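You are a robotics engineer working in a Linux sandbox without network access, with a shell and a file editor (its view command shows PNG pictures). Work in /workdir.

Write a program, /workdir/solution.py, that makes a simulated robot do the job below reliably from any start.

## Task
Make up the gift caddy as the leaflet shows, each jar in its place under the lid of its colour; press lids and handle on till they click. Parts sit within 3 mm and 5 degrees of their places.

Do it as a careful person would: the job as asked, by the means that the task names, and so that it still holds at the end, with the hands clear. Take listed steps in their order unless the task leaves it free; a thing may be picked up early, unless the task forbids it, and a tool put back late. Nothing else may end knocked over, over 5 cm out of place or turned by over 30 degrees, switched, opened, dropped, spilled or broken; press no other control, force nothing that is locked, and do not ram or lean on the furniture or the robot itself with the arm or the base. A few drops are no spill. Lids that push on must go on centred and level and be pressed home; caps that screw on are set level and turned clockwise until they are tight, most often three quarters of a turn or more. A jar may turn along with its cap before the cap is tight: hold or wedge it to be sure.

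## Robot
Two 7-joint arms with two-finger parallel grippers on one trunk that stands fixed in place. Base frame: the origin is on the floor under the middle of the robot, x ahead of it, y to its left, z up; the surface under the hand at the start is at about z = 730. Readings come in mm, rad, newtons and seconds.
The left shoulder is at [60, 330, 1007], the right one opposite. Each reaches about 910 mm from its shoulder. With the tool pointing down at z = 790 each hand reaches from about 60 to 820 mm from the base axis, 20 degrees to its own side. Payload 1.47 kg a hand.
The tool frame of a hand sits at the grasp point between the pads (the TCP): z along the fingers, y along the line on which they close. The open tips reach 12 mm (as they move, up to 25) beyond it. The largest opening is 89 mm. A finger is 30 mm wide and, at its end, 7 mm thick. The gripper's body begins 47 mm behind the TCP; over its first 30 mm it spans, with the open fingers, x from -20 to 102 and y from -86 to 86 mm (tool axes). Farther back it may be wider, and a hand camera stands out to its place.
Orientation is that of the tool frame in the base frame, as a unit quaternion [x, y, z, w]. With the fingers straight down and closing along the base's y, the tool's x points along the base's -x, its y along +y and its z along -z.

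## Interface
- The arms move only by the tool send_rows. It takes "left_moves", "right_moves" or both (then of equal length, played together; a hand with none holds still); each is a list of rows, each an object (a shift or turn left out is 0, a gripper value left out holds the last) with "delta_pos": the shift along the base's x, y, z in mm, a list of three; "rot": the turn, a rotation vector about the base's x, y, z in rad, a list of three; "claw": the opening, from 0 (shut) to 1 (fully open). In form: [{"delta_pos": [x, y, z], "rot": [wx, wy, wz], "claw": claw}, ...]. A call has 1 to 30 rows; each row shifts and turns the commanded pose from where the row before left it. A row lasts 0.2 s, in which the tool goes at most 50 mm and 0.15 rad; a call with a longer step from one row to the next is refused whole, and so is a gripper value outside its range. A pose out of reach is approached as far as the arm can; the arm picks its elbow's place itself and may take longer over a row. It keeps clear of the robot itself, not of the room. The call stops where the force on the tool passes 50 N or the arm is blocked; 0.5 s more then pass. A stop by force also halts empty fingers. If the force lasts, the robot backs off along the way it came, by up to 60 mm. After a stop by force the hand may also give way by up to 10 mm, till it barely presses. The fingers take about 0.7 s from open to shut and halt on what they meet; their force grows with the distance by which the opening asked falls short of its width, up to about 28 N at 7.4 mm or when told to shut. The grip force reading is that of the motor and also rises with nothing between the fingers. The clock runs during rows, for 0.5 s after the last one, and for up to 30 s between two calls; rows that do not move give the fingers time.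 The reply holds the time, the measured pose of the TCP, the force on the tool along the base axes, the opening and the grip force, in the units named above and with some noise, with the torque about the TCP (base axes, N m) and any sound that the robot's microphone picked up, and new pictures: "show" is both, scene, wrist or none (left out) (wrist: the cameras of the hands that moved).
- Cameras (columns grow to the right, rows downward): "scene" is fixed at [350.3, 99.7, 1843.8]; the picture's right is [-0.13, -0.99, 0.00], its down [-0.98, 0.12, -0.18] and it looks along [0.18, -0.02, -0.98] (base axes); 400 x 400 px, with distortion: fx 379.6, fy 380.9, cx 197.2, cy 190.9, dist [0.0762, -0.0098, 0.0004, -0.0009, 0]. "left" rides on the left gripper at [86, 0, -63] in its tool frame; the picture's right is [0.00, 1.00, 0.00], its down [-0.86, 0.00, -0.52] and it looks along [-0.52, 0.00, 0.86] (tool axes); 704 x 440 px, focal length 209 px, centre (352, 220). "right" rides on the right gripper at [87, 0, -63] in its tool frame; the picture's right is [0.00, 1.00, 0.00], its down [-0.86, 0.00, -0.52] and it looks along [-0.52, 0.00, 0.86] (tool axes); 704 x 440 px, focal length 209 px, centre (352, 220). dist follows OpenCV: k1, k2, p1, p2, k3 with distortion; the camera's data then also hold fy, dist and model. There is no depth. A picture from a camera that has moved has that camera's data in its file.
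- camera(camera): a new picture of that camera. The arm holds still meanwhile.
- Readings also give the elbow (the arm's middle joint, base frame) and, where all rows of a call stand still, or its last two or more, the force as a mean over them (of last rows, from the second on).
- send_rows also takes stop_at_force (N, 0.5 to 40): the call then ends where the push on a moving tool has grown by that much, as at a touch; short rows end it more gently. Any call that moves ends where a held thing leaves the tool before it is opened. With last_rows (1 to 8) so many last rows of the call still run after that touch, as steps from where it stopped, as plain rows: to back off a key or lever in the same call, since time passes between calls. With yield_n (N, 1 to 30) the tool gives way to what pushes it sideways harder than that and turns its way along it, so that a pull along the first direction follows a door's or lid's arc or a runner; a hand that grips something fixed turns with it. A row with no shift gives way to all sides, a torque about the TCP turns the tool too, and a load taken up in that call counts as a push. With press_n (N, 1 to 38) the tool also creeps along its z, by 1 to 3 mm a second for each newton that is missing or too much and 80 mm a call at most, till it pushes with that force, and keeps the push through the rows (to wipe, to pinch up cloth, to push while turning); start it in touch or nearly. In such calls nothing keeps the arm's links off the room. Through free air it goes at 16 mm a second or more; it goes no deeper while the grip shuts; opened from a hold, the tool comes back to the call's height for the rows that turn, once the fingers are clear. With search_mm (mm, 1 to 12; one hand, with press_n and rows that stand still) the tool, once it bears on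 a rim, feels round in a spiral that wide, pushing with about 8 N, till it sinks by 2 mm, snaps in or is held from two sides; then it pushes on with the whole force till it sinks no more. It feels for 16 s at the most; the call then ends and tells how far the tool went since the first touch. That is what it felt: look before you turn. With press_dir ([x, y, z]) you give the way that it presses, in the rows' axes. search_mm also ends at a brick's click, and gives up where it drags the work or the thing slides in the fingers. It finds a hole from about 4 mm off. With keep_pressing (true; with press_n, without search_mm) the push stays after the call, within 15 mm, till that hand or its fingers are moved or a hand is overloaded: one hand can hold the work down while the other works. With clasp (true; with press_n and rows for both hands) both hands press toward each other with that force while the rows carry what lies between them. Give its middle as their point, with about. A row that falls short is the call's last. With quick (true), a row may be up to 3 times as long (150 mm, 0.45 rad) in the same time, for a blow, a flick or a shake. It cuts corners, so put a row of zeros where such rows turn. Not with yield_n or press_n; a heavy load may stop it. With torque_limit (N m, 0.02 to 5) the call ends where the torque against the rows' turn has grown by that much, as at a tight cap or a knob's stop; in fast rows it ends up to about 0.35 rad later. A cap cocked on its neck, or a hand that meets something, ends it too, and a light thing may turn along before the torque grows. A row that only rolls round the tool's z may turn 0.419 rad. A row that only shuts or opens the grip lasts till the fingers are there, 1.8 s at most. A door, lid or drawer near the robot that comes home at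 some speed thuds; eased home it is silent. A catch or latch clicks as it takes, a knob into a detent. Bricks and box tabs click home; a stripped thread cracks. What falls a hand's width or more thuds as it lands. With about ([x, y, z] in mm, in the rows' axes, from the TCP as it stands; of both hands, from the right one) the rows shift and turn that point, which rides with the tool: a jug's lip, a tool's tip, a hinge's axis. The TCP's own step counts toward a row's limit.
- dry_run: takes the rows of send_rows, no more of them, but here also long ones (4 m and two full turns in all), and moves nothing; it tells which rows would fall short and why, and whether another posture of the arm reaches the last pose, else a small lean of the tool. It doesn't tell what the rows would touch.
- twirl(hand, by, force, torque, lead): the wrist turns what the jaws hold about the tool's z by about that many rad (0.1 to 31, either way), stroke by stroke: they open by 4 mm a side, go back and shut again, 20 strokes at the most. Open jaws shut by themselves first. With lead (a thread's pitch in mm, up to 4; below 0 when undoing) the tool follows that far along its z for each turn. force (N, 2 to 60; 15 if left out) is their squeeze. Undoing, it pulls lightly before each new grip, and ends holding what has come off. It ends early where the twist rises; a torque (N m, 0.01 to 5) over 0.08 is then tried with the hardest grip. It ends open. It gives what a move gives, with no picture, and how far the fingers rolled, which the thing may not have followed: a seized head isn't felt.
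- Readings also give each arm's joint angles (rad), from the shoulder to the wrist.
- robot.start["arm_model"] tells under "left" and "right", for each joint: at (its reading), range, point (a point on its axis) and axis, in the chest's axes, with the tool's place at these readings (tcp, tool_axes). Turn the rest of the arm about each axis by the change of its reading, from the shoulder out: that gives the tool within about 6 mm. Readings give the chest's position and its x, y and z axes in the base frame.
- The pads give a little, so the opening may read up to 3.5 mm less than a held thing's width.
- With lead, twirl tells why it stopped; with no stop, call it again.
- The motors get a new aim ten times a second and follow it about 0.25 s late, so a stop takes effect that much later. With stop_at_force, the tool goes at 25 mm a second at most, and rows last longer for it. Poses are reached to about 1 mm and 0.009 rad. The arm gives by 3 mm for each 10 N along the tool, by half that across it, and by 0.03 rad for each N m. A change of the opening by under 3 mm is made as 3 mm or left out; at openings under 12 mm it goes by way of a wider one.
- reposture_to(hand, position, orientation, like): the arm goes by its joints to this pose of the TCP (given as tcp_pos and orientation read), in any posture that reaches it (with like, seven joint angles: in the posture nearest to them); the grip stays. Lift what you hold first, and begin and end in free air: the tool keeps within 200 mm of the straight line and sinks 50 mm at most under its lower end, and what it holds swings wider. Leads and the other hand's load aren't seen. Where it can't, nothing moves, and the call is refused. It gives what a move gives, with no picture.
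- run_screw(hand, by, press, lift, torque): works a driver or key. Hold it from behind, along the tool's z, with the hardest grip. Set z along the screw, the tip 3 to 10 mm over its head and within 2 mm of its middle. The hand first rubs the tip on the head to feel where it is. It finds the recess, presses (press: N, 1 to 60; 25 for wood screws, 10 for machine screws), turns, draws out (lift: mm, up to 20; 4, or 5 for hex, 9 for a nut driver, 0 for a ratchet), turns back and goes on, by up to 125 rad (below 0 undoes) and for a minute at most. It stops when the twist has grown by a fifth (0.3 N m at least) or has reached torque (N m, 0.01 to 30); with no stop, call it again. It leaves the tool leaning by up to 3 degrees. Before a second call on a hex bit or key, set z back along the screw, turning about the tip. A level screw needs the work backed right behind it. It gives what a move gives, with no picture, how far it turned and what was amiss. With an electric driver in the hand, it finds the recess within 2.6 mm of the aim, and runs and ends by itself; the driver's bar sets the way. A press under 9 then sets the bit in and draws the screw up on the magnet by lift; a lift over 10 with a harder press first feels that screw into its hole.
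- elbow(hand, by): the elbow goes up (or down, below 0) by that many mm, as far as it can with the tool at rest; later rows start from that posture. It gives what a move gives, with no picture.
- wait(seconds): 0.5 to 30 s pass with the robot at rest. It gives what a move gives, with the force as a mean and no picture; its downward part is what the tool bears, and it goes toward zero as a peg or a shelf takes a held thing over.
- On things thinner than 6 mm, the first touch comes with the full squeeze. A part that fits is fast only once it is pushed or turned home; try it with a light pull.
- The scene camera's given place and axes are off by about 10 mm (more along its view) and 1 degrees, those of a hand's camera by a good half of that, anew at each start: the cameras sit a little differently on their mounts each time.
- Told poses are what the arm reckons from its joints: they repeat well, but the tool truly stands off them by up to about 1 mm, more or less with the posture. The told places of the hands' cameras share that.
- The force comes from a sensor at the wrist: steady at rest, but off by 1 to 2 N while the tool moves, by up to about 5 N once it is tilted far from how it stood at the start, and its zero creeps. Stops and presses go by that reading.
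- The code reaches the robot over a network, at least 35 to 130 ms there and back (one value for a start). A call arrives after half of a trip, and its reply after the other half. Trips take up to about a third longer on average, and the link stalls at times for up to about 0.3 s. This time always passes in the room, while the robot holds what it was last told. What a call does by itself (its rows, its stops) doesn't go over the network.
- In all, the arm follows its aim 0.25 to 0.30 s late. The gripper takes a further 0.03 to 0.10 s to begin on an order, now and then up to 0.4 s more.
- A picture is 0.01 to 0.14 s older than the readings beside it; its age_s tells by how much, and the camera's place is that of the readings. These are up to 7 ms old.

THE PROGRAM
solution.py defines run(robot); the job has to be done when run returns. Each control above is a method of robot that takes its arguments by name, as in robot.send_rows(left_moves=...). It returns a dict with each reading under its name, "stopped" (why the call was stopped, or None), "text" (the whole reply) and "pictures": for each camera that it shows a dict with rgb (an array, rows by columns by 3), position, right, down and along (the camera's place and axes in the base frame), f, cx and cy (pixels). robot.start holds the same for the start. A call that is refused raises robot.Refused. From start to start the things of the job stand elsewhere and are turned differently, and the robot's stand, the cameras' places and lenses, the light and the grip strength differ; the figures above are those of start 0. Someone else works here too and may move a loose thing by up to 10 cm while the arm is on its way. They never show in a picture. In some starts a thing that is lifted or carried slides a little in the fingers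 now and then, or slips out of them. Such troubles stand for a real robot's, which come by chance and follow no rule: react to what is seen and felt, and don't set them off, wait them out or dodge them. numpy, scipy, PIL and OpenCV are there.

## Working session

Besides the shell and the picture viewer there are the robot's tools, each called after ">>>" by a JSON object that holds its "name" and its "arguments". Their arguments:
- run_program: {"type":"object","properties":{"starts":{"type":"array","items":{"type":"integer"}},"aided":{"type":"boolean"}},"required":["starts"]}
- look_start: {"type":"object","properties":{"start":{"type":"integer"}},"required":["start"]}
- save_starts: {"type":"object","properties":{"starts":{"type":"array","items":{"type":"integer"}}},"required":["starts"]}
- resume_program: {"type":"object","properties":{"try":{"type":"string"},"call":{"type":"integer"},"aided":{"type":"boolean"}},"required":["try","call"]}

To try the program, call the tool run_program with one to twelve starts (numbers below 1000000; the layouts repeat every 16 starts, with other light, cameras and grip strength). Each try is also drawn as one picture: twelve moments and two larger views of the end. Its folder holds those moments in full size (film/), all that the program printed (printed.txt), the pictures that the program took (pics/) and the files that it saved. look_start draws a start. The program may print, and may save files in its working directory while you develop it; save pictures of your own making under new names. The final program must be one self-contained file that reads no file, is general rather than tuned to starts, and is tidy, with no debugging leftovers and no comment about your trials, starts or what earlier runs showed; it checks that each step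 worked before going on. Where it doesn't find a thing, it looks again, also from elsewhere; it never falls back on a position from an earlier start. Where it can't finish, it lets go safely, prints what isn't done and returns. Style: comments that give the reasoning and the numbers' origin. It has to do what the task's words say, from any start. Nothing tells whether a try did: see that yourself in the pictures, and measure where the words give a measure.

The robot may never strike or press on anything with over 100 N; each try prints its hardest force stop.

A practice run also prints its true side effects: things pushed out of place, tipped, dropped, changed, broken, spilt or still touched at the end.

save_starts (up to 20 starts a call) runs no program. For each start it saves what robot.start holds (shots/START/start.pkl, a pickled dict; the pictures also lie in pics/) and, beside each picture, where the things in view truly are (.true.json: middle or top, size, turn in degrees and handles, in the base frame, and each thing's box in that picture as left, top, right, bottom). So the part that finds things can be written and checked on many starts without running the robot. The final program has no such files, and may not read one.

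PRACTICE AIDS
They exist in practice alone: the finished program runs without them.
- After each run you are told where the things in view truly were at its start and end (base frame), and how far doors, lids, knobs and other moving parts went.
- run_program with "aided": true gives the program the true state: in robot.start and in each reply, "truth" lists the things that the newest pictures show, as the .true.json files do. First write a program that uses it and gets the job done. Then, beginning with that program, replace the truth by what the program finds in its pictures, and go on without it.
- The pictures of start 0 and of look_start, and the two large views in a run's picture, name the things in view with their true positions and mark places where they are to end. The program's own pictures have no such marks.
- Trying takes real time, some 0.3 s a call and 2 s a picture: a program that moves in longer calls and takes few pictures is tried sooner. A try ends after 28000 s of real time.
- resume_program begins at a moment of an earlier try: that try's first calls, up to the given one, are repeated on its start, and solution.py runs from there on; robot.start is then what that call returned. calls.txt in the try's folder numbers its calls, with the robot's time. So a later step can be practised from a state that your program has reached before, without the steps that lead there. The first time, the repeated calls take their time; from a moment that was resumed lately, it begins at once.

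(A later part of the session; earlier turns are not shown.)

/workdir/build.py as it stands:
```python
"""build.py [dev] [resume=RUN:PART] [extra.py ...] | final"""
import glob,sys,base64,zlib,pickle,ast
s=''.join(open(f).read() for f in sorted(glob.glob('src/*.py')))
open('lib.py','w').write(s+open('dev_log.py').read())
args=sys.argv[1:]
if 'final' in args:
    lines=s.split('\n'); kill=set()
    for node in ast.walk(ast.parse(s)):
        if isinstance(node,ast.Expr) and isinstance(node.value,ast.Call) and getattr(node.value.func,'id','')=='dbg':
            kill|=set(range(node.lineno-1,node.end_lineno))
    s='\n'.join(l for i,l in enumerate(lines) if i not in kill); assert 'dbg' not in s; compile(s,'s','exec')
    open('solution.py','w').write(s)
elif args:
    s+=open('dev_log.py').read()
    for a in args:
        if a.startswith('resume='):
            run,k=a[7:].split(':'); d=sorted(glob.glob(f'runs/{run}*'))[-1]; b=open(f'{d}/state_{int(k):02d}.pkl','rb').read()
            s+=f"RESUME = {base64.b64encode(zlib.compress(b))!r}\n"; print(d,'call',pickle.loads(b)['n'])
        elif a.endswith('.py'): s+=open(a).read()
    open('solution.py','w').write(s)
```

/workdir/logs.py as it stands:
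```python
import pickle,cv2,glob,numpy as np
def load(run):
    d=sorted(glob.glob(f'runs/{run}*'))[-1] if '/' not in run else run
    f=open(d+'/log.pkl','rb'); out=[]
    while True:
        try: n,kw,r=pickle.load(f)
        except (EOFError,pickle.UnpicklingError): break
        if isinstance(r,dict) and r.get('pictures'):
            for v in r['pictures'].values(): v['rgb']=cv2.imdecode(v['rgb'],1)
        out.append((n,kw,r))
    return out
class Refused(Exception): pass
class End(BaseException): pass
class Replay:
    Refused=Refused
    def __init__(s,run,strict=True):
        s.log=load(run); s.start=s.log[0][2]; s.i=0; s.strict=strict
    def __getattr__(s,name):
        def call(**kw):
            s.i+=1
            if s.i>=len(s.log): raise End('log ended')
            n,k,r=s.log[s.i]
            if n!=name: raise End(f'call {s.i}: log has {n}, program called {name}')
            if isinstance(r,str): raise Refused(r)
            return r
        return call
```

```bash
cd /workdir && sed -n 250,378p src/90_job.py
```

```text
        raise Impasse(failure)

    def set_upright(self, thing):
        """Takes up a thing that has fallen over. A jar or lid is set on a bare spot, turned as far as
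        one grip can turn it. Anything else stays in the hand, for the other one to take it over."""
        failure = f"no hand can set the {thing.name} upright"
        if thing.kind.righted:
            choice = self.take_by(thing, lambda start: self.choose(thing, start, self.free_spots(thing, thing.kind.righted, 3)), failure)
            return self.set_down(choice.arm, [choice.goal])
        givers = [arm for arm in self.arms if self.to_place(thing, MEETINGS[0], [arm.partner])]
        self.take_by(thing, lambda start: givers and self.choose(thing, start, MEETINGS, givers), failure)

    def offer(self, thing):
        """Holds a thing upright in mid-air so that the other hand can take it, and has that one look."""
        giver, grasp = thing.parent, inverse(thing.local)
        self.retire(giver.partner)
        for _, goal in easiest(giver, MEETINGS, grasp, thing.kind.width, self.obstacles(giver), 12):
            way = self.way_to(giver, goal @ grasp)
            if way:
                self.travel(giver, way)
                if self.to_place(thing, thing.pose):
                    break
        self.refit(thing, [self.look(giver)] + self.watch(giver.partner, thing), TUMBLING)

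    def to_place(self, thing, start, arms=None):
        return self.choose(thing, start, [self.seat_of(thing)], arms, thing.upright_kind)

    def fetch(self, thing):
        """Takes a thing so that it can go to its place."""
        for _ in range(4):
            if thing.kind is not thing.upright_kind and not thing.parent:
                self.set_upright(thing)
        if thing.parent in self.arms:
            self.offer(thing)
        self.take_by(thing, functools.partial(self.to_place, thing), f"no hand can take the {thing.name} to its place")

    def set_down(self, arm, spots):
        """Puts the load on the table, at the easiest of some spots."""
        thing = arm.load
        spot = self.hover(arm, spots, 30)
        if self.lower(arm, spot) > SLIDE:
            self.fixtures.append(cylinder(30, 0, SLIDE).placed(standing(*thing.pose[:2, 3], TABLE)))
            raise Trouble(f"something is in the way of the {thing.name}")
        self.let_go(arm, None)
        thing.lay(pose((*thing.pose[:2, 3], spot[2, 3]), spot[:3, :3]))
        thing.lost = not self.refit(thing, [self.look(arm)], dict(x=8, y=8, yaw=3))
        if thing.lost:
            self.find_again(thing)

    def take(self, thing, choice):
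        arm, kind, grasp, turn, giver = choice.arm, choice.kind, choice.grasp, choice.turn, choice.arm.partner
        if not giver.load:
            self.retire(giver)
        arm.grip(kind.gaps[0])
        T = thing.pose @ turn @ grasp
        approach = functools.partial(self.way_to, arm, backed(T, RISE), [T], choice.joints)
        way = approach(styles=[True])
        if not way:
            self.retire(arm)
        self.travel(arm, way or approach())
        spans = dict(x=8, y=8) if kind.is_round else dict(x=8, y=6, yaw=2)
        if not self.refit(thing, [self.look(arm)], spans) and not giver.load:
            thing.lost = True
            raise Trouble(f"the {thing.name} has been moved")
        T, above = thing.pose @ turn @ grasp, arm.pose
        arrived = arm.move(backed(T, RISE - 5), backed(T, -kind.sink), step=5, guard=4) or (arm.pose - T)[2, 3] < 2
        if arrived:
            arm.grip(0)
        if not arrived or abs(arm.opening - kind.width) > min(3.5, kind.width / 2):
            dbg("  no grip", arm.opening, arm.stopped, (T - arm.pose)[:3, 3])
            arm.grip(kind.gaps[0])
            arm.move(above)
            raise Trouble(f"the fingers missed the {thing.name}")
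        # The pads centre it between them and square it up; along them it stays where it stood.
        slip = (inverse(arm.pose) @ T)[:3, 3] * (1, 0, 1)
        thing.origin, given_gap = thing.origin if giver.load else thing.pose, thing.kind.gaps[1]
        thing.parent, thing.local, thing.kind = arm, pose(slip) @ inverse(grasp), kind
        arm.load, arm.clicked, arm.mishaps = thing, False, 0
        dbg("  gripped", arm.opening, slip, arm.force - arm.idle_force)
        if giver.load:
            # It draws back along its fingers till they are clear, and then level.
            giver.load, clear = None, giver.pose @ pose(-20 * UP)
            giver.grip(given_gap)
            giver.move(clear, shifted(clear, -70 * unit(clear[:3, 2] * (1, 1, 0))), step=15)
            self.retire(giver)
        elif not kind.is_round and not arm.move(backed(arm.pose, 15), step=5, guard=20):
            dbg("  stuck", arm.force - arm.idle_force)
            self.check_hold(arm)
            self.let_go(arm, None)
            raise Trouble(f"the {thing.name} sticks in its stand")

    def let_go(self, arm, parent):
        thing = arm.load
        thing.put(thing.pose, parent)
        arm.load = None
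        arm.grip(thing.kind.gaps[1])
        arm.move(backed(arm.pose, RISE), step=15)

    def hover(self, arm, goals, height, back=0):
        """Brings the load to that height above the easiest of some goals and, if wished, a little
        back so that it hides less. Gives that goal, turned as it suits the arm."""
        thing, obstacles = arm.load, self.obstacles(arm)
        grasp, kind = inverse(thing.local), thing.kind
        puts = easiest(arm, [goal @ turn for goal in goals for turn in kind.turns], grasp, kind.gaps[1], obstacles, 6 * len(goals), spare=0)
        for _, T in sorted(puts, key=lambda put: put[0] + np.linalg.norm(turn_between(thing.pose, put[1])) / 2)[:24]:
            above = drawn_in(arm, shifted(T, height * UP - back * T[:3, 0]) @ grasp)
            way = clearance(carry(above, arm.skin()), obstacles) > 0 and self.way_to(arm, above, [T @ grasp])
            if way:
                self.travel(arm, way)
                return T
        raise Trouble(f"the {thing.name} can't be brought to its place")

    def bring(self, arm, clear_of, back=0):
        """Brings the load over its place, clear of things of that height, and looks. Gives the turn
        in which it is to go in, and the views."""
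        seat = self.seat_of(arm.load)
        return inverse(seat) @ self.hover(arm, [seat], TABLE + clear_of + HOVER - seat[2, 3], back), self.sight(arm)

    def in_hand(self, arm, views):
        """The load's pose as the views show it, and whether it has slid between the pads. That
        counts only where it fits the pictures clearly better than the grasp as it was made."""
        thing = arm.load
        pads = arm.pose @ pose((0, 0, tip_length(thing.kind.width) - 8))
        kept = self.fitted(thing, views, dict(x=3, z=4, pitch=3), pads)
        slid = max((self.fitted(thing, views, dict(x=7, z=7, pitch=7), pads, raised(thing.pose, -by))
                    for by in np.linspace(0, SLIDE, 3)), key=lambda pair: pair[1])
        has_slid = slid[1] > max(kept[1] + 0.12, 0.6 * SURE)
        dbg("  in hand", len(views), round(kept[1], 2), round(slid[1], 2), "SLID" * has_slid, (slid[0] - thing.pose)[:3, 3], truth=(thing, thing.pose))
        return (slid if has_slid else kept)[0], has_slid
```

```bash
cd /workdir && cat src/75_table.py src/65_things.py
```

```text
# ---------------------------------------------------------------- what stands where

# The leaflet's plan of the jars, back row first and from left to right, in the caddy's frame.
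CELLS = dict(red=(36, 72), yellow=(36, 0), green=(36, -72), pink=(-36, 72), blue=(-36, 0), orange=(-36, -72))
LID_HOME = 60.0         # a closed lid's underside above the jar's
LIDS_TOP = FLOOR + LID_HOME + LID_HEIGHT
CARD_FALL = 8.0         # the card slides the last mm by itself, where the lids leave no room for a finger
HANDLE_HOME = 10.0

# Where the left camera goes to see the table (place, yaw, tilt, roll); the right one mirrors it.
# The turns about all three axes are what reveals the camera's mount.
SURVEY = [((560, 250, 1090), 0, 30, 0), ((700, 260, 1060), 0, 48, 0), ((620, 100, 1070), -45, 25, 15),
          ((520, 120, 1050), -90, 10, 0), ((560, 330, 1050), 55, 15, -15), ((480, 200, 1080), -20, 38, -18),
          ((600, 60, 1020), -10, 5, 0)]
TOP = (270, -620), (1010, 720)      # the corners of the part of the table where the kit is laid out
WHOLE_TOP = (190, -620), (1010, 720)    # a jar can roll right up to the front edge

TUMBLING = dict(x=4, y=4, z=4, roll=8, pitch=4, yaw=4)      # the spans of a fit in all freedoms


def overviews(arm, offset=(0, 0, 0)):
    """The tool's poses for a look over the table."""
    return [pose(np.add(place, offset) * (1, arm.sign, 1) - axes @ CAMERA_AT, axes) for place, yaw, tilt, roll in SURVEY
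            for axes in [tool_axes(arm.sign * yaw, tilt, arm.sign * roll)]]


def search(plan, shape, base, levels, yaws, count):
    """The likeliest poses of a shape, each fitted to the views, with its support."""
    spans = dict(x=5, y=5, yaw=3) if len(yaws) > 1 else dict(x=5, y=5)
    return [fit(shape, T, plan.views, spans) for T in plan.places_for(shape, base, levels, yaws, count)]


class Table:
    """The arms, the kit and all that is in their way."""

    def __init__(self, robot):
        self.robot, self.arms = robot, [Arm(robot, "left"), Arm(robot, "right")]
        self.arms[1].partner, self.arms[0].partner = self.arms
        self.caddy = Thing("caddy", CADDIES)
        self.dividers = [Thing("long divider", LONG, standing(0, 0, FLOOR, 90), "pale"),
                         Thing("first short divider", SHORT, standing(0, 36, FLOOR), "pale"),
                         Thing("second short divider", SHORT, standing(0, -36, FLOOR), "pale")]
        self.jars = [Thing(f"{colour} jar", JARS, standing(*cell, FLOOR), colour) for colour, cell in CELLS.items()]
        self.lids = [Thing(f"{jar.colour} lid", LIDS, raised(jar.seat, LID_HOME), jar.colour) for jar in self.jars]
        self.card = Thing("card", CARDS, standing(-78.5, 0, POCKET_FLOOR, -90))
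        self.handle = Thing("handle", HANDLES, standing(0, 0, HANDLE_HOME, 90), "red")
        self.parts = [*self.dividers, *self.jars, *self.lids, self.card, self.handle]
        self.fixtures, self.ground = [], []

    def solids(self, *but):
        """All that is known to stand there, but for some things and whatever rides with them."""
        things = [thing for thing in [self.caddy] + self.parts
                  if thing.local is not None and thing not in but and thing.parent not in but]
        return self.fixtures + [solid for thing in things for solid in thing.solids()]

    def obstacles(self, arm, *but, other_rests=False):
        return self.solids(arm, *but) + arm.partner.solids(other_rests) + self.ground

    def look(self, arm):
        return arm.view(arm.picture(), arm.pose, arm.partner.hand())

    def survey(self):
        """Finds the cameras' mounts and everything on the table; if need be, from more places."""
        views, points = [], []
        # The left elbow may begin right next to the wall; that way it only draws away from it.
        left = self.arms[0]
        T, joints = left.linkage.leaned(left.joints, 12)
        if joints is not None:
            left.swing(T, joints)
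        for arm in self.arms[::-1]:
            arm.swing(arm.rest, arm.rest_joints)
            arm.grip(WIDE_OPEN)
        # What is still faint after a second round will be seen from nearer before it is gripped.
        for offset, least in (((0, 0, 0), SURE + 0.04), ((-70, -30, -20), SURE - 0.06)):
            for arm in self.arms:
                pictures, tools = [], []
                for T in overviews(arm, offset):
                    if any(arm.swing(T, joints) for joints in arm.linkage.postures(T)):
                        pictures.append(arm.picture())
                        tools.append(arm.pose)
                arm.swing(arm.rest, arm.rest_joints)
                arm.mount, seen = calibrate(pictures, tools, arm.mount)
                arm.white = white_of(map(arm.view, pictures, tools))
                points.append(seen)
                views += map(arm.view, pictures, tools)
            plan = Plan(views, *TOP)
            missing = self.identify(plan, least)
            if not missing:
                self.fixtures += LEAFLET.at(find_leaflet(np.vstack(points), views, self.caddy.pose[:3, 3]))
                self.add_wall(find_wall(plan))
                self.ground = [Clutter(plan, self.solids()), box((200, 1200), (-1500, 1500), (TABLE - 40, TABLE))]
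                return
        raise Trouble("can't find the " + ", ".join(missing))

    def add_wall(self, wall):
        self.fixtures.append(wall)
        for arm in self.arms:
            arm.linkage.leftmost = wall.T[1, 3] - wall.half[1] - 170

    def identify(self, plan, least):
        """Finds the kit in a plan of the whole table, and tells what lacks the least support."""
        views, base, missing = plan.views, TABLE + STAND_FLOOR, []
        for thing in self.parts:
            thing.local = None

        def best(name, found):
            T, support = max(found, key=lambda pair: pair[1], default=(pose(), 0))
            dbg(name, T[:3, 3], round(yaw_of(T), 1), round(support, 2))
            if support < least:
                missing.append(name)
            return T

        self.caddy.put(CADDIES.right_way(best("caddy", search(plan, CADDY, TABLE, (RIM,), range(0, 180, 3), 3)), views))
        # A flat part alone looks like any straight edge, so each is searched for with its stand.
        filled = sum((shape.moved(slot) for shape, slot in RACK_SLOTS), RACK)
        rack = best("dividers", search(plan, filled, base, (40, -2), range(0, 360, 3), 3))
        for divider, (shape, slot) in zip(self.dividers, RACK_SLOTS):
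            divider.put(fit(shape, rack @ slot, views, dict(x=8, y=2, yaw=1))[0])
        self.handle.put(best("handle", search(plan, HANDLE + HANDLE_STAND, base, (BAR, 35.5, -2), range(0, 180, 3), 3)))
        self.fixtures = RACK.at(rack) + HANDLE_STAND.at(self.handle.pose)
        # The card has play in its stand, so it is fitted once more by itself.
        stands = search(plan, CARD + CARD_STAND, base, (68, 14.5, -4), range(0, 180, 6), 12)
        card = best("card", [fit(CARD, T, views, dict(x=3, y=3), CARD_STAND.at(T)) for T, _ in stands if self.has_room(CARD, T)])
        self.card.put(CARDS.right_way(card, views))
        self.fixtures += CARD_STAND.at(card)
        for things in (self.jars, self.lids):
            kind = things[0].kind
            found = [T for T, support in search(plan, kind.shape, TABLE, kind.levels, (0,), 16)
                     if support > least and self.has_room(kind.shape, T)]
            tints = [tint_at(kind.paint, T, views, kind.shape.at(T)) for T in found]
            errors = np.array([[mismatch(tint, thing.colour) for tint in tints] for thing in things])
            named = {i: j for i, j in zip(*linear_sum_assignment(errors)) if errors[i, j] < 1}
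            for i, thing in enumerate(things):
                if i in named:
                    thing.put(found[named[i]])
                else:
                    missing.append(thing.name)
            dbg([(thing.colour, *thing.pose[:2, 3].round().astype(int).tolist()) for thing in things if thing.local is not None])
        return missing

    def fitted(self, thing, views, spans, frame=None, guess=None, kind=None):
        """A thing's pose as new views show it, and its support. The fit starts from its known pose
        and the spans count in a level frame there, unless others are given."""
        guess = thing.pose if guess is None else guess
        frame = standing(*guess[:3, 3], yaw_of(guess)) if frame is None else frame
        local = inverse(frame) @ guess
        riders = [solid for part in self.parts if part.parent is thing for solid in part.kind.shape.at(guess @ part.local)]
        T, support = fit((kind or thing.kind).shape.moved(local), frame, views, spans, self.solids(thing) + riders)
        return T @ local, support

    def refit(self, thing, views, spans):
        """Corrects a thing's pose from new views, and tells whether they bear it out."""
        T, support = self.fitted(thing, views, spans)
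        dbg(f"  fit {thing.name}: {support:.2f}", (T - thing.pose)[:3, 3], np.degrees(turn_between(thing.pose, T)), truth=(thing, T))
        # Faint edges, such as a clear jar's from above, will do if they are just where expected.
        seen = support > (FAINT if np.linalg.norm((T - thing.pose)[:3, 3]) < 2 else thing.kind.sure)
        if seen:
            thing.put(T, thing.parent)
        return seen

    def has_room(self, shape, T, *but):
        """Whether a shape at T rests on something and is a thing of its own, not some known thing
        seen again: a clear jar's foot looks much like a lid, and the caddy's wall like a divider."""
        points = carry(T, shape.skin[:, :3])
        gaps = np.min([solid.distance(points) for solid in self.solids(*but)], axis=0)
        height = points[:, 2].min() - TABLE
        return np.median(gaps) > 5 and height > -12 and min(gaps.min(), height) < 10

    def sightings(self, thing, views, guesses, spans, astray):
        """Support and pose for those guesses at a thing that the views bear out."""
        def possible(T):
            tint = thing.colour and tint_at(kind.paint, T, views, kind.shape.at(T) + self.solids(thing))
            # In the caddy's shade a divider takes on the dark wood's hue.
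            return ((not thing.colour or mismatch(tint, thing.colour) < 1 + 0.25 * (thing in self.dividers))
                    and self.has_room(kind.shape, T, thing, *astray))

        for T in guesses:
            kind = thing.upright_kind.when(T)
            if possible(T):
                for _ in range(2):
                    frame = T @ pose(kind.shape.edges[:, :3].mean(axis=0))
                    T, support = self.fitted(thing, views, spans, frame if spans is TUMBLING else pose(frame[:3, 3]), T, kind)
                dbg("  candidate", thing.name, T[:3, 3], T[:3, 2], round(support, 2), truth=(thing, T))
                if support > SURE and possible(T):
                    yield support, kind.right_way(T, views)

    def standing_still(self, thing, plan, astray):
        """The sightings of a thing that has only been moved."""
        kind = thing.upright_kind
        base = TABLE + STAND_FLOOR * (thing in (self.card, self.handle))
        guesses = plan.places_for(kind.shape, base, kind.levels, (0,) if kind.is_round else range(0, 180, 3), 40)
        if thing is self.card and thing.origin is not None:
            # Any straight edge looks like its top, but it can stand only in its stand or in the pocket.
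            homes = thing.origin, self.caddy.pose @ thing.seat
            guesses = [T for T in guesses if any(np.linalg.norm((T - home)[:3, 3]) < 25 for home in homes)]
        return list(self.sightings(thing, plan.views, guesses, dict(x=6, y=6, yaw=4), astray))

    def in_cells(self, jar, views):
        """The sightings of a jar that has dropped into a free cell, either way up. The wood tinges
        its label there, so the crackers have to tell the colour."""
        for cell in (self.caddy.pose @ other.seat for other in self.jars if other is jar or not other.done):
            if mismatch(tint_at(CRACKERS, cell, views, self.solids(jar)), jar.colour) < 1:
                for guess in (cell, cell @ swung(X, 180, JAR_HEIGHT / 2 * UP)):
                    T, support = self.fitted(jar, views, dict(x=7, y=7), cell, guess, JARS.when(guess))
                    dbg("  in cell", T[:3, 3], round(support, 2), truth=(jar, T))
                    if support > SURE:
                        yield support, T

    def tumbled(self, thing, plan, astray):
        """The sightings of a thing that may have fallen in any way. Those fits that are free to tilt
        count a little less, and less still where they leave some of the colour uncovered."""
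        kind = thing.upright_kind
        outline = Silhouette(kind.paint, thing.colour, plan.views, self.solids(thing, *astray))
        # Shade and shine shift a hue by up to 30 degrees, and some crackers are as pale as the dividers.
        alike = [part for part in self.jars + self.lids + [self.handle] if abs(COLOURS[part.colour][0] - COLOURS[thing.colour][0]) < 30]
        for part in alike + (self.dividers + self.jars) * (thing in self.dividers):
            if part is not thing:
                outline.discount(carry(part.pose, part.kind.shape.skin[:, :3]))
        for _ in range(3):
            guesses = outline.search(plan.corner, plan.places[-1, -1])
            best, most = guesses[0], max(1e-6, outline.score(guesses[0]))
            dbg("  scores", best[:3, 3], np.round([100 * outline.score(T) / most for T in guesses]))
            # The colour doesn't tell up from down, nor where the handle's legs are.
            rolls = range(0, 360, 10) if thing is self.handle else (0, 180)
            guesses = [T @ swung(X, roll, outline.middle) for T in guesses[:12 // len(rolls) or 1] for roll in rolls]
            found = [(support - 1.08 + outline.score(T) / most, T)
                     for support, T in self.sightings(thing, plan.views, guesses, TUMBLING, astray)]
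            if kind.is_round:
                # Most likely it rests on the table: on one of its ends, or on its side.
                rests = [kind.shape.resting(axes, TABLE) for axes in
                         [np.eye(3), spin(X, 180)] + [spin(UP, yaw) @ spin(Y, 90) for yaw in range(0, 180, 30)]]
                guesses = [shifted(T, carry(best - T, outline.middle) * (1, 1, 0)) for T in rests]
                found += self.sightings(thing, plan.views, guesses, dict(x=10, y=10, yaw=15), astray)
            if found:
                break
            outline.discount(carry(best, kind.paint[:, :3]))
        return found

    def locate(self, thing, plan, *astray):
        """The best sighting of a thing in a plan, in a list that is empty if there is none."""
        def weighed(merit, T):
            # Crackers show edges everywhere, but their saturation is about 0.3, a label's 0.5 and more.
            label = tint_at(JARS.paint, T, plan.views, JAR.at(T) + self.solids(thing)) if thing in self.jars else 1
            return merit * min(1, abs(label) / 0.5), T

        found = [] if thing in self.dividers else self.standing_still(thing, plan, astray)
        if thing in self.jars:
            found += self.in_cells(thing, plan.views)
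        if thing.colour and not any(weighed(*seen)[0] > SURE + 0.15 for seen in found):
            found += self.tumbled(thing, plan, astray)
        found = sorted(itertools.starmap(weighed, found), key=lambda seen: seen[0])
        dbg("  merits", thing.name, [round(float(merit), 2) for merit, _ in found[-5:]], truth=(thing, found[-1][1]) if found else None)
        return [(merit, T) for merit, T in found[-1:] if merit > 0]


# ---------------------------------------------------------------- kinds of things

# A fit's support from which on a thing counts as seen, and that which will do just where it is expected.
SURE, FAINT = 0.4, 0.25


@dataclasses.dataclass
class Kind:
    shape: Shape
    levels: tuple               # heights of the level edges by which it is searched for
    width: int                  # between the pads
    gaps: tuple = ()            # the opening to come with, and the one to let go with
    grasps: list = ()           # the tool's poses in its frame
    turns: list = (pose(),)     # the turns that leave it the same
    leans: list = (pose(),)     # how it may give way when it is gripped
    half: float = 0.0           # of a flat part: half its length
    paint: np.ndarray = None    # the patches that show its colour
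    sure: float = SURE          # the support with which it counts as seen, also a little off its known place
    sign: object = None         # tells from the views if a pose is right, rather than that pose flipped
    flip: np.ndarray = None
    steepest: float = 42.0      # tilted by more degrees than this, it has fallen over
    fallen: "Kind" = None       # what it is when it has fallen over
    spare: "Kind" = None        # the same thing in another grip, for getting it out of a tight spot
    lies: np.ndarray = None     # of a fallen kind: its axes when it lies flat
    rolls: tuple = (0, 180)     # of a fallen kind: the turns about its own z (degrees) that leave it the same
    righted: list = ()          # of a fallen round kind: the poses on the table to which one grip can turn it
    sink: float = 0.0           # how far the tips press on beyond the grasp, to feel the table

    @property
    def is_round(self):
        return len(self.turns) > 2

    @property
    def rests(self):
        """Some poses in which it can be set on the table as it is."""
        rest = pose() if self.lies is None else self.shape.resting(self.lies)
        return [rest] if self.is_round else [turn @ rest for turn in ANY_WAY[::3]]

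    def when(self, T):
        """The kind that it is in this pose."""
        return self.fallen.when(T) if self.fallen and tilt_of(T) > self.steepest else self

    def as_gripped(self, T):
        """The poses that it may take as the pads close on it; a flat part that leans is also straightened."""
        ways = [T @ lean for lean in self.leans]
        if self.lies is None and not self.is_round and tilt_of(T) > 8:
            axis, pivot = unit(np.cross(T[:3, 2], UP)), carry(T, 0.75 * self.levels[0] * UP)
            ways += [swung(axis, share * min(tilt_of(T), 30), pivot) @ T for share in (0.5, 1)]
        return ways

    def face_up(self, T):
        """Of the poses in which a fallen thing is the same, the one that its grasps are meant for."""
        if self.lies is None:
            return T
        return max((T @ standing(0, 0, 0, roll) for roll in self.rolls), key=lambda T: T[2, :3] @ self.lies[2])

    def right_way(self, T, views):
        if not self.sign:
            return self.face_up(T)
        return max(self.face_up(T), self.face_up(T @ self.flip), key=lambda T: self.sign(T, views))


ANY_WAY = [standing(0, 0, 0, yaw) for yaw in range(-180, 180, 15)]
ROUND_TILTS = (-16, -8, 0, 8, 15, 22, 30, 38, 46, 53, 60)
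BOTH_WAYS = [pose(), standing(0, 0, 0, 180)]


def pinches(offsets, levels, tilts, width, yaws=(0,)):
    return [pinch(x, level, yaw, tilt, width) for x, level, tilt, yaw in itertools.product(offsets, levels, tilts, yaws)]


# The fingers lean to reach far. On a jar they stay 2 mm above the caddy's rim, on a lid 2 mm above
# the table. A short divider is taken beside its middle, where the long one will cross it; the card
# near an end, so that the finger behind it finds room between two lids.
JARS = Kind(JAR, (JAR_HEIGHT, *BAND), 54, (78, 64), pinches([0], [RIM - FLOOR + 2], (*ROUND_TILTS, 67), 54),
            ANY_WAY, paint=cylinder(JAR_RADIUS + 0.3, *BAND).coat(4, (0, 1)))
LIDS = Kind(LID, (12.8,), 58, (80, 68), pinches([0], [2], ROUND_TILTS, 58),
            ANY_WAY, paint=cylinder(28.5, 0, LID_HEIGHT).coat(4), steepest=100,
            sign=hollow_sign, flip=swung(X, 180, LID_HEIGHT / 2 * UP))
LONG, SHORT = (
    Kind(shape, (40,), 4, (28, 20), pinches(offsets, (10, 20), (0, 12, 24, 36, 46), 4), BOTH_WAYS, half=half,
         paint=shape.solids[0].coat(4))
    for shape, offsets, half in ((LONG_DIVIDER, (0, -58, 58), 105), (SHORT_DIVIDER, (-26, 26), 69)))
CARDS = Kind(CARD, (68,), 3, (24, 13), pinches((-28, 28), [58], (0,), 3, (0, 180)),
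             leans=[swung(X, lean, 63 * UP) for lean in (0, -6, -10, -13, 6, 10, 13)], half=35,
             sign=print_sign, flip=BOTH_WAYS[1])
HANDLES = Kind(HANDLE, (BAR,), 16, (50, 40), pinches((0, -25), [BAR - 19], (0, 15, 30, 45, 55, 65, 72), 16), BOTH_WAYS, half=123,
               paint=HANDLE.solids[-1].coat(4))
CADDIES = Kind(CADDY, (RIM,), 6, (30, 26), [standing(0, 0, 0, yaw) @ pose(109 * Y) @ grasp for yaw in (0, 180)
                                            for grasp in pinches((-34, 34), [18], (-8, -4, 0, 4, 8), 6, (0, 180))], half=134,
               sure=0.5, sign=pocket_sign, flip=BOTH_WAYS[1])


def can_fall(kind, lies, where, grasps, **changes):
    """Tells how a kind is taken when it has fallen over; the grasps count from a height on its own axis."""
    kind.fallen = dataclasses.replace(kind, **dict(
        dict(lies=lies, levels=(), turns=[pose()], grasps=[pose(where * UP, lies.T) @ grasp for grasp in grasps]), **changes))


def edge_pinches(inner, outer):
    """Grasps across a divider's long edges, beside where the other hand will take it over. They are
    also rolled, for one that lies aslant; toward its top edge only at an end and with the camera
    outward, or the other hand would find no room."""
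    return [pose(axes=spin(X, roll)) @ pinch(x, level - 20 * np.sin(np.radians(abs(roll))), yaw, 0, 40)
            for roll, level in itertools.product((0, -14, 14, -28, 28), (-0.8, 0.5))
            for x, yaw in itertools.product((-outer, -inner, inner, outer), (0, 180))
            if roll <= 0 or x == (-outer if yaw else outer)]


# An edge pinch would buckle the card, so the card is taken up only where it still stands or leans.
for divider, offsets in ((LONG, (42, 88)), (SHORT, (20, 52))):
    can_fall(divider, spin(X, 90), 20, edge_pinches(*offsets), width=40, gaps=(53, 53), sink=6,
             flip=swung(X, 180, 20 * UP), sign=functools.partial(notch_sign, divider.shape))
can_fall(HANDLES, spin(X, 90), BAR, pinches((-25, 25), [-5], (0, 15, 30), 16, (0, 180)), gaps=(36, 36))
can_fall(JARS, spin(Y, 90), 38, pinches((0, -12), [-15], (0, -10, -20, -32, -44, 15, 30), 54, (0, 180)), shape=LYING_JAR, gaps=(74, 68),
         rolls=range(360), sign=foot_sign, flip=swung(X, 180, np.mean(BAND) * UP), steepest=138, righted=ANY_WAY)
# What is upside down is first set on its side. A lid's top then faces the robot, from where it can be taken again.
can_fall(JARS.fallen, spin(X, 180), JAR_HEIGHT, pinches([0], [RIM - FLOOR + 2], (0, 30, 46, 58, 67, -25), 54), shape=UPTURNED_JAR,
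         gaps=JARS.gaps, turns=ANY_WAY, rolls=[0], sign=None, righted=JARS.fallen.rests)
can_fall(LIDS, spin(X, 180), LID_HEIGHT, pinches([0], [2], (0, 30, 46, 58, -25), 58), turns=ANY_WAY,
         righted=[turn @ LID.resting(spin(Y, -90), 0.8) for turn in ANY_WAY[8:17]])
# A jar that has rolled against something is taken by its ends. The pads reach 17 mm past its axis,
# so that they bear on the rim of its mouth.
JARS.fallen.spare = dataclasses.replace(JARS.fallen, width=70, gaps=(88, 82), grasps=[
    pose(JAR_HEIGHT / 2 * UP, spin(Y, 90).T @ tool_axes(yaw, tilt)) @ pose((17 - tip_length(70)) * UP)
    for yaw in (90, -90) for tilt in (0, 15, 30, 45, 58, -15)])


class Thing:
    """A part of the kit. It stands by itself, or rides with a parent: a hand, the caddy, a jar."""

    def __init__(self, name, kind, seat=None, colour=None):
        self.name, self.seat, self.colour = name, seat, colour
        self.kind = self.upright_kind = kind
        self.parent, self.local, self.origin = None, None, None
        self.lost = self.done = False

    @property
    def pose(self):
        return self.parent.pose @ self.local if self.parent else self.local

    def put(self, T, parent=None):
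        self.parent, self.local = parent, inverse(parent.pose) @ T if parent else T

    def lay(self, T):
        """It rests by itself in this pose, which also tells its kind."""
        self.kind, self.lost = self.upright_kind.when(T), False
        self.put(self.kind.face_up(T))

    def solids(self):
        return self.kind.shape.at(self.pose)
```

```bash
cd /workdir && cat tmp/calls.py; cat rp.py; awk '$1>=125 && $1<=149' runs/028_start23/dbg.txt | grep -v -E "candidate|scores|merits" | cut -c1-220; python tmp/calls.py 028_start23 128 149 'short div' | cut -c1-250
```

```text
import sys; sys.path.insert(0,'.')
import logs,glob,numpy as np
np.set_printoptions(precision=1,suppress=True,linewidth=200)
d=sorted(glob.glob(f'runs/{sys.argv[1]}*'))[-1]; L=logs.load(d); key=sys.argv[4] if len(sys.argv)>4 else None
for i in range(int(sys.argv[2]),int(sys.argv[3])+1):
    n,kw,r=L[i]; s='left' if 'left_moves' in kw or kw.get('hand')=='left' else 'right'; rows=kw.get(s+'_moves',[])
    what=f"{len(rows)}r {np.sum([x.get('delta_pos',[0,0,0]) for x in rows],axis=0)} {[round(x['claw']*89) for x in rows if 'claw' in x]} g{kw.get('stop_at_force','')}" if rows else n[:6]+str(np.array(kw.get('position',0)))
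    if not isinstance(r,dict): print(i,s[0],what,r); continue
    t=[(t['centre'],t['yaw'],t.get('tilt')) for t in r.get('truth') or [] if key and key in t['name']]
    print(i,s[0],what,np.array(r[s+'_tcp_pos']),np.array(r[s+'_force']),r[s+'_opening'],(r['stopped'] or '')[8:50],*t)
"""rp.at(RUN, CALL): replays a try's own program up to a call and gives the present code's Job in that state (cached)."""
import os,types,tempfile,dataclasses
from dv import *
def _tag(t):
    k=t.upright_kind
    return 'up' if t.kind is k else 'fallen' if t.kind is k.fallen else 'spare' if t.kind is k.fallen.spare else 'inv'
def snapshot(m,job):
    st=m._state(job); own=[job.caddy]+job.parts
    st['extra']=[(_tag(t),t.origin,t.lost,0,t.done) for t in own]
    st['arms']=[(a.pose,a.joints,a.opening,own.index(a.load) if a.load else None) for a in job.arms]
    return st
def record(run,calls):
    d=os.path.abspath(sorted(glob.glob(f'runs/{run}*'))[-1]); here=os.getcwd(); R_=logs.Replay(d); box={}
    m=types.ModuleType('old'); import sys; sys.modules['old']=m; exec(compile(open(d+'/solution.py').read(),'old','exec'),m.__dict__)
    class Rob:
        Refused=logs.Refused; start=R_.start
        def __getattr__(s,name):
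            def call(**kw):
                n=m._S['n']-1
                if n in calls: pickle.dump(snapshot(m,box['j']),open(f'{here}/tmp/at_{os.path.basename(d)}_{n}.pkl','wb'))
                if n>=max(calls): raise logs.End('done')
                return getattr(R_,name)(**kw)
            return call
    init=m.Table.__init__
    def grab(j,r): box['j']=j; init(j,r)
    m.Table.__init__=grab; m._Logged._put=lambda *a:None
    os.chdir(tempfile.mkdtemp())
    try: m.run(Rob())
    except logs.End as e:
        if str(e)!='done': print('replay:',e)
    finally: os.chdir(here)
def at(run,call):
    d=sorted(glob.glob(f'runs/{run}*'))[-1]; f=f'tmp/at_{os.path.basename(d)}_{call}.pkl'
    if not os.path.exists(f): record(run,[call])
    st=pickle.load(open(f,'rb')); L=logs.load(d); r=R(); r.start=dict(L[0][2],**st['start'])
    J=Job(r); lib._restore(J,st); own=[J.caddy]+J.parts
    for t,(tag,*rest) in zip(own,st['extra']):
        k=t.upright_kind; t.kind=k if tag=='up' else k.fallen if tag=='fallen' else k.fallen.spare if tag=='spare' else k.fallen.fallen; t.origin,t.lost,_,t.done=rest
    for a,x in zip(J.arms,st["arms"]): a.pose,a.joints,a.opening,k=x; a.load=None if k is None else own[k]
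    return J,L
if __name__=='__main__':
    import sys; record(sys.argv[1],[int(x) for x in sys.argv[2:]])
126   333   gripped 40.0 [-1.2  0.  -2.3] [-1.2 -0.7  6. ]
128   340 first short divider: right cost 25.1 tilt 36 x -35 yaw 150 -> -5 [ 0.5  0.8 -0.1  0.8  0.6  1.9 -2.1]
132   347   fit first short divider: 0.65 [ 0.1 -0.4 -0.2] [ 1.7 -1.1 -0. ]  ERR [ 0.3 -0.7  0.6]
132   347 first short divider: right cost 24.3 tilt 36 x -35 yaw 152 -> -5 [ 0.5  0.7 -0.   0.9  0.6  1.8 -2.1]
136   353   fit first short divider: 0.72 [ 0.3  0.6  0. ] [ 0.   0.   0.2]  ERR [ 0.5 -0.   0.6]
138   357   gripped 4.5 [-0.1  0.  -0.7] [-0.5 -1.   0.6]
140   360 TROUBLE the left hand has no clear way
141   383 TROUBLE the first short divider can't be brought to its place
142   384 TROUBLE the first short divider can't be brought to its place
143   386 TROUBLE the first short divider can't be brought to its place
144   388 TROUBLE the first short divider can't be brought to its place
145   389 TROUBLE the first short divider can't be brought to its place
146   390 TROUBLE the first short divider can't be brought to its place
147   391 TROUBLE the first short divider can't be brought to its place
148   392 TROUBLE the first short divider can't be brought to its place
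148   392 RESULT FAIL first short divider the first short divider can't be brought to its place
148   392 pink jar: left cost 15.1 tilt 22 x -2 yaw -30 -> -15 [ 0.5 -0.2 -0.   2.8 -0.   0.1  0. ]
148   392 pink jar: left cost 13.7 tilt 15 x -1 yaw -30 -> -30 [ 0.5 -0.2 -0.   2.7 -0.   0.3  0. ]
148   392 pink jar: left cost 13.5 tilt 15 x -1 yaw -30 -> -30 [ 0.5 -0.2 -0.   2.7 -0.   0.3  0. ]
148   392 pink jar: left cost 13.5 tilt 15 x -1 yaw -30 -> -45 [ 0.5 -0.2 -0.   2.7 -0.   0.3  0. ]
148   392 pink jar: left cost 13.5 tilt 15 x -1 yaw -30 -> -15 [ 0.5 -0.2 -0.   2.7 -0.   0.3  0. ]
148   392 pink jar: left cost 13.7 tilt 15 x -1 yaw -30 -> 0 [ 0.5 -0.2 -0.   2.7 -0.   0.3  0. ]
148   392 aside pink jar
149   423 TROUBLE the left hand has no clear way
128 l 22r [-131.9  -38.9  177.3] [] g [452.   79.3 960.6] [-1.9 -0.6 -2.7] 40.0  ([510.0, 80.0, 754.0], -90.0, 0) ([479.0, 89.0, 960.0], -30.0, 0)
129 l 2r [0 0 0] [] g [452.1  79.4 960.5] [-1.8 -0.6 -2.8] 40.0  ([510.0, 80.0, 754.0], -90.0, 0) ([479.0, 89.0, 960.0], -30.0, 0)
130 r repost[ 481.7  -98.2 1067.4] [ 481.2  -98.2 1067.4] [ 0.5 -0.6 -1.6] 20.0  ([510.0, 80.0, 754.0], -90.0, 0) ([479.0, 90.0, 960.0], -30.0, 0)
131 r 1r [0 0 0] [89] g [ 481.3  -98.1 1067.4] [ 0.2 -0.7 -1.7] 88.8  ([510.0, 80.0, 754.0], -90.0, 0) ([479.0, 89.0, 960.0], -30.0, 0)
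132 r 2r [0 0 0] [] g [ 481.3  -98.1 1067.4] [ 0.2 -0.6 -1.7] 88.8  ([510.0, 80.0, 754.0], -90.0, 0) ([479.0, 89.0, 960.0], -30.0, 0)
133 r 1r [0 0 0] [28] g [ 481.3  -98.1 1067.4] [ 0.3 -0.6 -1.7] 27.5  ([510.0, 80.0, 754.0], -90.0, 0) ([479.0, 89.0, 960.0], -30.0, 0)
134 r repost[ 508.1   68.8 1039.6] [ 507.8   69.3 1039.2] [1.  1.  0.7] 27.5  ([510.0, 80.0, 754.0], -90.0, 0) ([479.0, 90.0, 960.0], -30.0, 0)
135 r 2r [  0.3  -0.5 -14.6] [] g [ 508.6   68.1 1025.6] [0.7 0.6 0.8] 27.5  ([510.0, 80.0, 754.0], -90.0, 0) ([479.0, 89.0, 960.0], -30.0, 0)
136 r 2r [0 0 0] [] g [ 508.6   68.  1025.2] [0.8 0.8 0.8] 27.5  ([510.0, 80.0, 754.0], -90.0, 0) ([479.0, 89.0, 960.0], -30.0, 0)
137 r 10r [  0.7   3.1 -45.5] [] g4 [509.1  71.6 979.4] [0.6 0.9 0.8] 27.5  ([510.0, 80.0, 754.0], -90.0, 0) ([479.0, 89.0, 960.0], -30.0, 0)
138 r 1r [0 0 0] [0] g [508.7  71.1 979.2] [ 0.3 -0.2  1.4] 4.5  ([510.0, 80.0, 754.0], -90.0, 0) ([479.0, 90.0, 960.0], -29.0, 0)
139 l 1r [0 0 0] [53] g [451.8  79.1 960.5] [-2.1 -0.7 -2.9] 52.8  ([510.0, 80.0, 754.0], -90.0, 0) ([479.0, 90.0, 960.0], -30.0, 2)
140 l 7r [-44.7 -77.7  -0.2] [] g [407.5   1.6 960.1] [-2.2 -0.8 -2.4] 52.8  ([510.0, 80.0, 754.0], -90.0, 0) ([479.0, 90.0, 960.0], -30.0, 2)
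141 r 3r [ 0.  0. 25.] [] g10 [ 509.4   71.3 1004.1] [0.7 1.1 0.9] 4.0  ([510.0, 80.0, 754.0], -90.0, 0) ([479.0, 90.0, 984.0], -30.0, 2)
142 r 3r [ 0.  0. 25.] [] g10 [ 509.2   71.7 1029.9] [0.6 0.9 0.5] 4.0  ([510.0, 80.0, 754.0], -90.0, 0) ([479.0, 90.0, 1010.0], -30.0, 2)
143 r 3r [ 0.  0. 25.] [] g10 [ 509.4   71.4 1054.2] [1.  0.8 0.7] 4.0  ([510.0, 80.0, 754.0], -90.0, 0) ([480.0, 90.0, 1035.0], -30.0, 2)
144 r 3r [ 0.  0. 25.] [] g10 [ 509.    72.2 1078.3] [0.7 0.8 0.7] 4.0  ([510.0, 80.0, 754.0], -90.0, 0) ([479.0, 91.0, 1059.0], -30.0, 2)
145 r 3r [ 0.  0. 25.] [] g10 [ 509.1   71.9 1078.5] [0.8 0.8 0.6] 4.0  ([510.0, 80.0, 754.0], -90.0, 0) ([479.0, 90.0, 1059.0], -30.0, 2)
146 r 3r [ 0.  0. 25.] [] g10 [ 509.2   71.9 1078.5] [0.7 0.8 0.7] 4.0  ([510.0, 80.0, 754.0], -90.0, 0) ([479.0, 90.0, 1059.0], -30.0, 2)
147 r 3r [ 0.  0. 25.] [] g10 [ 509.2   71.9 1078.5] [0.7 0.8 0.6] 4.0  ([510.0, 80.0, 754.0], -90.0, 0) ([479.0, 90.0, 1059.0], -30.0, 2)
148 r 3r [ 0.  0. 25.] [] g10 [ 509.2   71.9 1078.5] [0.6 0.8 0.6] 4.0  ([510.0, 80.0, 754.0], -90.0, 0) ([479.0, 90.0, 1059.0], -30.0, 2)
149 l 1r [0 0 0] [78] g [407.6   1.8 960. ] [-2.3 -0.6 -2.5] 78.0  ([510.0, 80.0, 754.0], -90.0, 0) ([479.0, 90.0, 1059.0], -30.0, 2)
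```

```bash
cd /workdir && awk '$1>=245 && $1<=290' runs/028_start27/dbg.txt | grep -v -E "candidate|scores|merits" | cut -c1-220; python tmp/calls.py 028_start27 250 275 'handle' | cut -c1-250; ls runs/028_start23 runs/028_start23/film; tail -5 runs/028_start23/printed.txt
```

```text
249   603 handle: right cost 38.5 tilt 45 x -38 yaw -30 -> 82 [ 1.   0.3 -0.   1.4 -0.8  1.5  1.6]
252   609   fit handle: 0.68 [-0.5 -0.3  0.2] [ 0.1  0.1  0.4]
252   609 handle: right cost 37.7 tilt 45 x -38 yaw -30 -> 82 [ 1.   0.3 -0.   1.4 -0.8  1.4  1.6]
257   619   fit handle: 0.91 [-0.4  0.2  0. ] [-0.  -0.  -0.1]
259   623   gripped 15.9 [ 0.5  0.   0.2] [ 0.2  0.5 -0.1]
261   626 TROUBLE the left hand has no clear way
262   650 TROUBLE the handle can't be brought to its place
263   659 TROUBLE the handle can't be brought to its place
264   668 TROUBLE the handle can't be brought to its place
265   677 TROUBLE the handle can't be brought to its place
266   686 TROUBLE the handle can't be brought to its place
267   695 TROUBLE the handle can't be brought to its place
275   723   in hand 2 0.66 0.72  [-1.4 -9.6 -5.7]
275   723   held
275   723   fit handle: 0.70 [ 0.1 -0.5 -0.4] [-0.3  0.  -0. ]
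275   723   fit caddy: 0.91 [-0.4  0.1  0. ] [ 0.   0.   0.1]  ERR [-0.4  0.2  0. ]
278   729   lowered [ 0.6  0.2  4. ] [-0.3 -0.2  1.2] True
279   730    press [-0.2 -1.6  4.1] [-0.1 -0.2 -0.6] False
280   731    press [-1.  -1.9  6.4] [ 0.1 -0.3 -0.7] False
281   732    press [-0.3 -0.9 10.5] [ 0.  -0.6 -0.9] False
282   733    press [-1.1 -1.3 13.3] [ 0.1 -0.4 -0.9] False
283   733    [heard] snap
283   733    press [-2.3 -3.2 16.9] [-0.2 -0.9 -2. ] True
286   738 RESULT ok handle
289   745 cpu 208
250 l 2r [0 0 0] [] g [ 543.6   10.5 1075.9] [ 2.7 -0.2 -6.3] 15.9 
251 r repost[ 516.4 -143.  1142.4] [ 516.9 -143.2 1142.8] [ 0.3 -0.5  0.4] 88.8 
252 r 2r [0 0 0] [] g [ 516.7 -143.4 1142.4] [ 0.4 -0.3  0.7] 88.8 
253 r 1r [0 0 0] [50] g [ 516.7 -143.4 1142.3] [ 0.2 -0.5  0.4] 50.0 
254 r 5r [  0.    0.  118.5] [] g [ 516.5 -143.3 1261.3] [ 0.2 -0.2  0.6] 50.0 
255 r repost[ 504.2   58.3 1260.8] [ 504.    58.2 1261.1] [ 0.5 -0.3  0.3] 50.0 
256 r 5r [   3.1    0.9 -130.3] [] g [ 507.2   58.9 1130.8] [ 0.4 -0.5  0.5] 50.0 
257 r 2r [0 0 0] [] g [ 507.3   58.9 1130.7] [ 0.5 -0.5  0.5] 50.0 
258 r 10r [ -0.5   0.5 -45. ] [] g4 [ 507.3   59.6 1085.6] [ 0.4 -0.4  0.3] 50.0 
259 r 1r [0 0 0] [0] g [ 506.4   59.7 1085.4] [0.7 0.  0.4] 15.9 
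260 l 1r [0 0 0] [36] g [ 543.6   10.3 1075.7] [ 2.3 -0.3 -6.3] 36.0 
261 l 7r [-78.  -44.9   0.1] [] g [ 465.7  -34.9 1076.2] [ 2.3 -0.4 -6.5] 36.0 
262 r 3r [ 0.  0. 25.] [] g10 [ 506.5   59.3 1110.7] [ 0.3 -0.3 -0.3] 15.9 
263 r 3r [ 0.  0. 25.] [] g10 [ 506.7   59.6 1135.1] [ 0.2 -0.3 -0.2] 15.9 
264 r 3r [ 0.  0. 25.] [] g10 [ 507.2   59.5 1160.6] [ 0.5 -0.4 -0.1] 15.9 
265 r 3r [ 0.  0. 25.] [] g10 [ 507.1   59.5 1184.8] [ 0.4 -0.5  0. ] 15.9 
266 r 3r [ 0.  0. 25.] [] g10 [ 507.1   59.9 1209.9] [ 0.3 -0.5 -0.2] 15.9 
267 r 3r [ 0.  0. 25.] [] g10 [ 506.8   59.2 1235. ] [ 0.5 -0.6  0. ] 15.9 
268 r 3r [ 0.  0. 25.] [] g10 [ 506.7   59.  1260.2] [ 0.3 -0.5  0.4] 15.9 
269 r 23r [ 197.8   25.5 -317.6] [] g [704.6  85.2 944.3] [ 0.2 -0.4  0.7] 15.9 
270 r 2r [0 0 0] [] g [704.8  84.8 943.4] [ 0.3 -0.5  0.4] 15.9 
271 l 3r [-58.7  12.4   0. ] [] g [ 407.4  -21.8 1075.8] [ 2.6  0.  -5.9] 36.0 
272 l repost[499.  139.9 894.8] [499.3 140.6 894.5] [ 2.1 -0.3 -3.6] 36.0 
273 l 3r [48.8 33.8  0.3] [] g [548.2 173.7 895. ] [ 2.1 -0.5 -3.3] 36.0 
274 l 1r [0 0 0] [89] g [548.  173.8 894.8] [ 2.1 -0.6 -3.3] 88.4 
275 l 2r [0 0 0] [] g [548.  173.8 894.8] [ 2.  -0.6 -3.3] 88.4 
runs/028_start23:
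dbg.txt
fits.pkl
log.pkl
pics
printed.txt
solution.py
state_00.pkl
state_01.pkl
state_02.pkl
state_16.pklls: cannot access 'runs/028_start23/film': No such file or directory
```

```bash
cd /workdir && python build.py >/dev/null && export OMP_NUM_THREADS=1 && (timeout 550 python rp.py 028_start23 138 140 > tmp/o1.txt 2>&1 & timeout 550 python rp.py 028_start27 259 261 > tmp/o2.txt 2>&1; wait); cat tmp/o1.txt tmp/o2.txt | tail; ls tmp/at_028*; cat mc.py
```

```text
tmp/at_028_start23_138.pkl
tmp/at_028_start23_140.pkl
tmp/at_028_start27_259.pkl
tmp/at_028_start27_261.pkl
"""mc.py KIND FROM TO [-v] [-f]: mock recovery for random landings (KIND jar|lid|flip|div|handle)"""
from dv import *
import time,sys,os,signal
lib.NOSAVE=True
V_='-v' in sys.argv
lib.dbg=lambda *a,**k: print('     ',*a) if V_ else None
STATES=sorted(glob.glob('runs/02[24]*/state_*.pkl')+glob.glob('runs/01[89]*/state_*.pkl'))
def load(f):
    st=pickle.load(open(f,'rb')); r=R(); r.start=dict(FIRST,**st['start'])
    J=Job(r); lib._restore(J,st); rest(J); return J
if not os.path.exists('tmp/first.pkl'):
    s=logs.load('runs/022_start30')[0][2]; s['pictures']={h: dict(position=[0,0,0],right=X,down=Y,along=UP) for h in('left','right')}; pickle.dump(s,open('tmp/first.pkl','wb'))
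FIRST=pickle.load(open('tmp/first.pkl','rb'))
def rest(J):
    for a in J.arms: a.pose,a.joints,a.opening,a.load=a.rest,a.rest_joints,88.8,None
def landing(kind,seed):
    rng=np.random.default_rng(seed); parts=dict(jar=range(3,9),inv=range(3,9),cell=range(3,9),lid=range(9,15),flip=range(9,15),div=range(3),handle=[16])[kind]
    k=rng.choice(parts); F=[f for f in STATES if f.endswith(f'_{k:02d}.pkl') and 'room' in pickle.load(open(f,'rb'))]; f=F[rng.integers(len(F))]
    J=load(f); th=J.parts[k]; th.origin=th.pose; S=J.solids(th)+J.ground[:1]
    way=(J.seat_of(th)-th.pose)[:3,3]*(1,1,0); K=th.kind if kind=='lid' else th.kind.fallen
    if kind=='inv': K=K.fallen
    if kind=='cell':
        o=rng.choice([j for j in J.jars if not j.parent]); T=J.caddy.pose@o.seat@pose((*rng.uniform(-6,6,2),0))
        th.lay(T@swung(X,180,35*UP) if seed%2 else T); return J,th,f
    base=pose() if kind=='lid' else K.shape.resting(K.lies)
    while True:
        p=th.pose[:3,3]+unit(way)*rng.uniform(0,min(200,np.linalg.norm(way)))*(0.3 if kind=='handle' else 1)+rng.normal(size=3)*25
        T=standing(p[0],p[1],TABLE,rng.uniform(-180,180) if kind!='handle' else yaw_of(th.pose)+rng.normal()*10)@base
        if clearance(carry(T,K.shape.skin),S)>0 and p[0]>330: break
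    a=rng.uniform(0,6.3); d=unit(np.cross(T[:3,2],UP))*rng.choice((1,-1)) if kind=='jar' else np.array([np.cos(a),np.sin(a),0])
    for _ in range(int(rng.uniform(0,dict(jar=120,lid=80,flip=120).get(kind,20))/2)):
        N=shifted(T,2*d)
        if clearance(carry(N,K.shape.skin),S)<=0 or N[0,3]<330: break
        T=N
    th.kind=K; th.put(T); return J,th,f
def mock(J,out):
    def take(thing,ch):
        arm=ch.arm; giver=arm.partner; kind=ch.kind
        T=thing.pose@ch.turn@ch.grasp; out.append(('over' if giver.load else 'take')+f':{thing.name.split()[0][:3]}{arm.side[0]}{180-tilt_of(T):.0f}')
        rest(J); arm.pose=T; arm.joints=straight(arm,ch.joints,backed(T,RISE),T)[-1]; arm.opening=kind.width; arm.load=thing; arm.mishaps=0
        if not kind.is_round: arm.joints=straight(arm,arm.joints,T,backed(T,15))[-1]; arm.pose=backed(T,15)
        thing.parent,thing.local,thing.kind=arm,inverse(ch.grasp),kind
    def set_down(arm,goals):
        th=arm.load; th.lay(J.hover(arm,goals,30)); rest(J)
    def travel(arm,way):
        if not way: raise Trouble('no way')
        arm.joints=straight(arm,way.joints,*way.down)[-1]; arm.pose=way.down[-1]
    def put(arm,p): p.put(J.seat_of(p),J.caddy); rest(J)
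    J.take,J.set_down,J.travel=take,set_down,travel; J.put_flat=J.put_jar=J.put_lid=J.put_handle=put
    def find_again(th): rest(J); out.append('PUSH'); th.lost=False
    J.find_again=find_again; J.retire=lambda a:None
    for a in J.arms:
        a.wipe=lambda s:None; a.grip=lambda o,a=a: setattr(a,'opening',o)
        a.move=lambda *g,a=a,**k: setattr(a,"pose",g[-1]) or True
    J.look=lambda a:None; J.watch=lambda *a:[]; J.refit=lambda *a:True
def late(*a): raise Trouble('timeout')
if __name__=='__main__':
  kind=sys.argv[1]; A=[a for a in sys.argv[2:] if a[0]!='-']
  seeds=range(int(A[0]),int(A[1])) if '-f' not in sys.argv else map(int,A)
  signal.signal(signal.SIGALRM,late)
  for seed in seeds:
    J,th,f=landing(kind,seed); out=[]; mock(J,out); t=time.time(); m=carry(th.pose,th.kind.shape.skin[:,:3].mean(0))
    signal.alarm(240)
    J.regroup=lambda k,r=J.regroup: (out.append('|'),r(k))
    try: J.persist(J.install,th); res='ok'
    except Trouble as e: res='FAIL '+str(e)[:20]
    signal.alarm(0)
    print(kind,seed,m[:2].round().astype(int),res,*out,f'{time.time()-t:.0f}s',flush=True)
```

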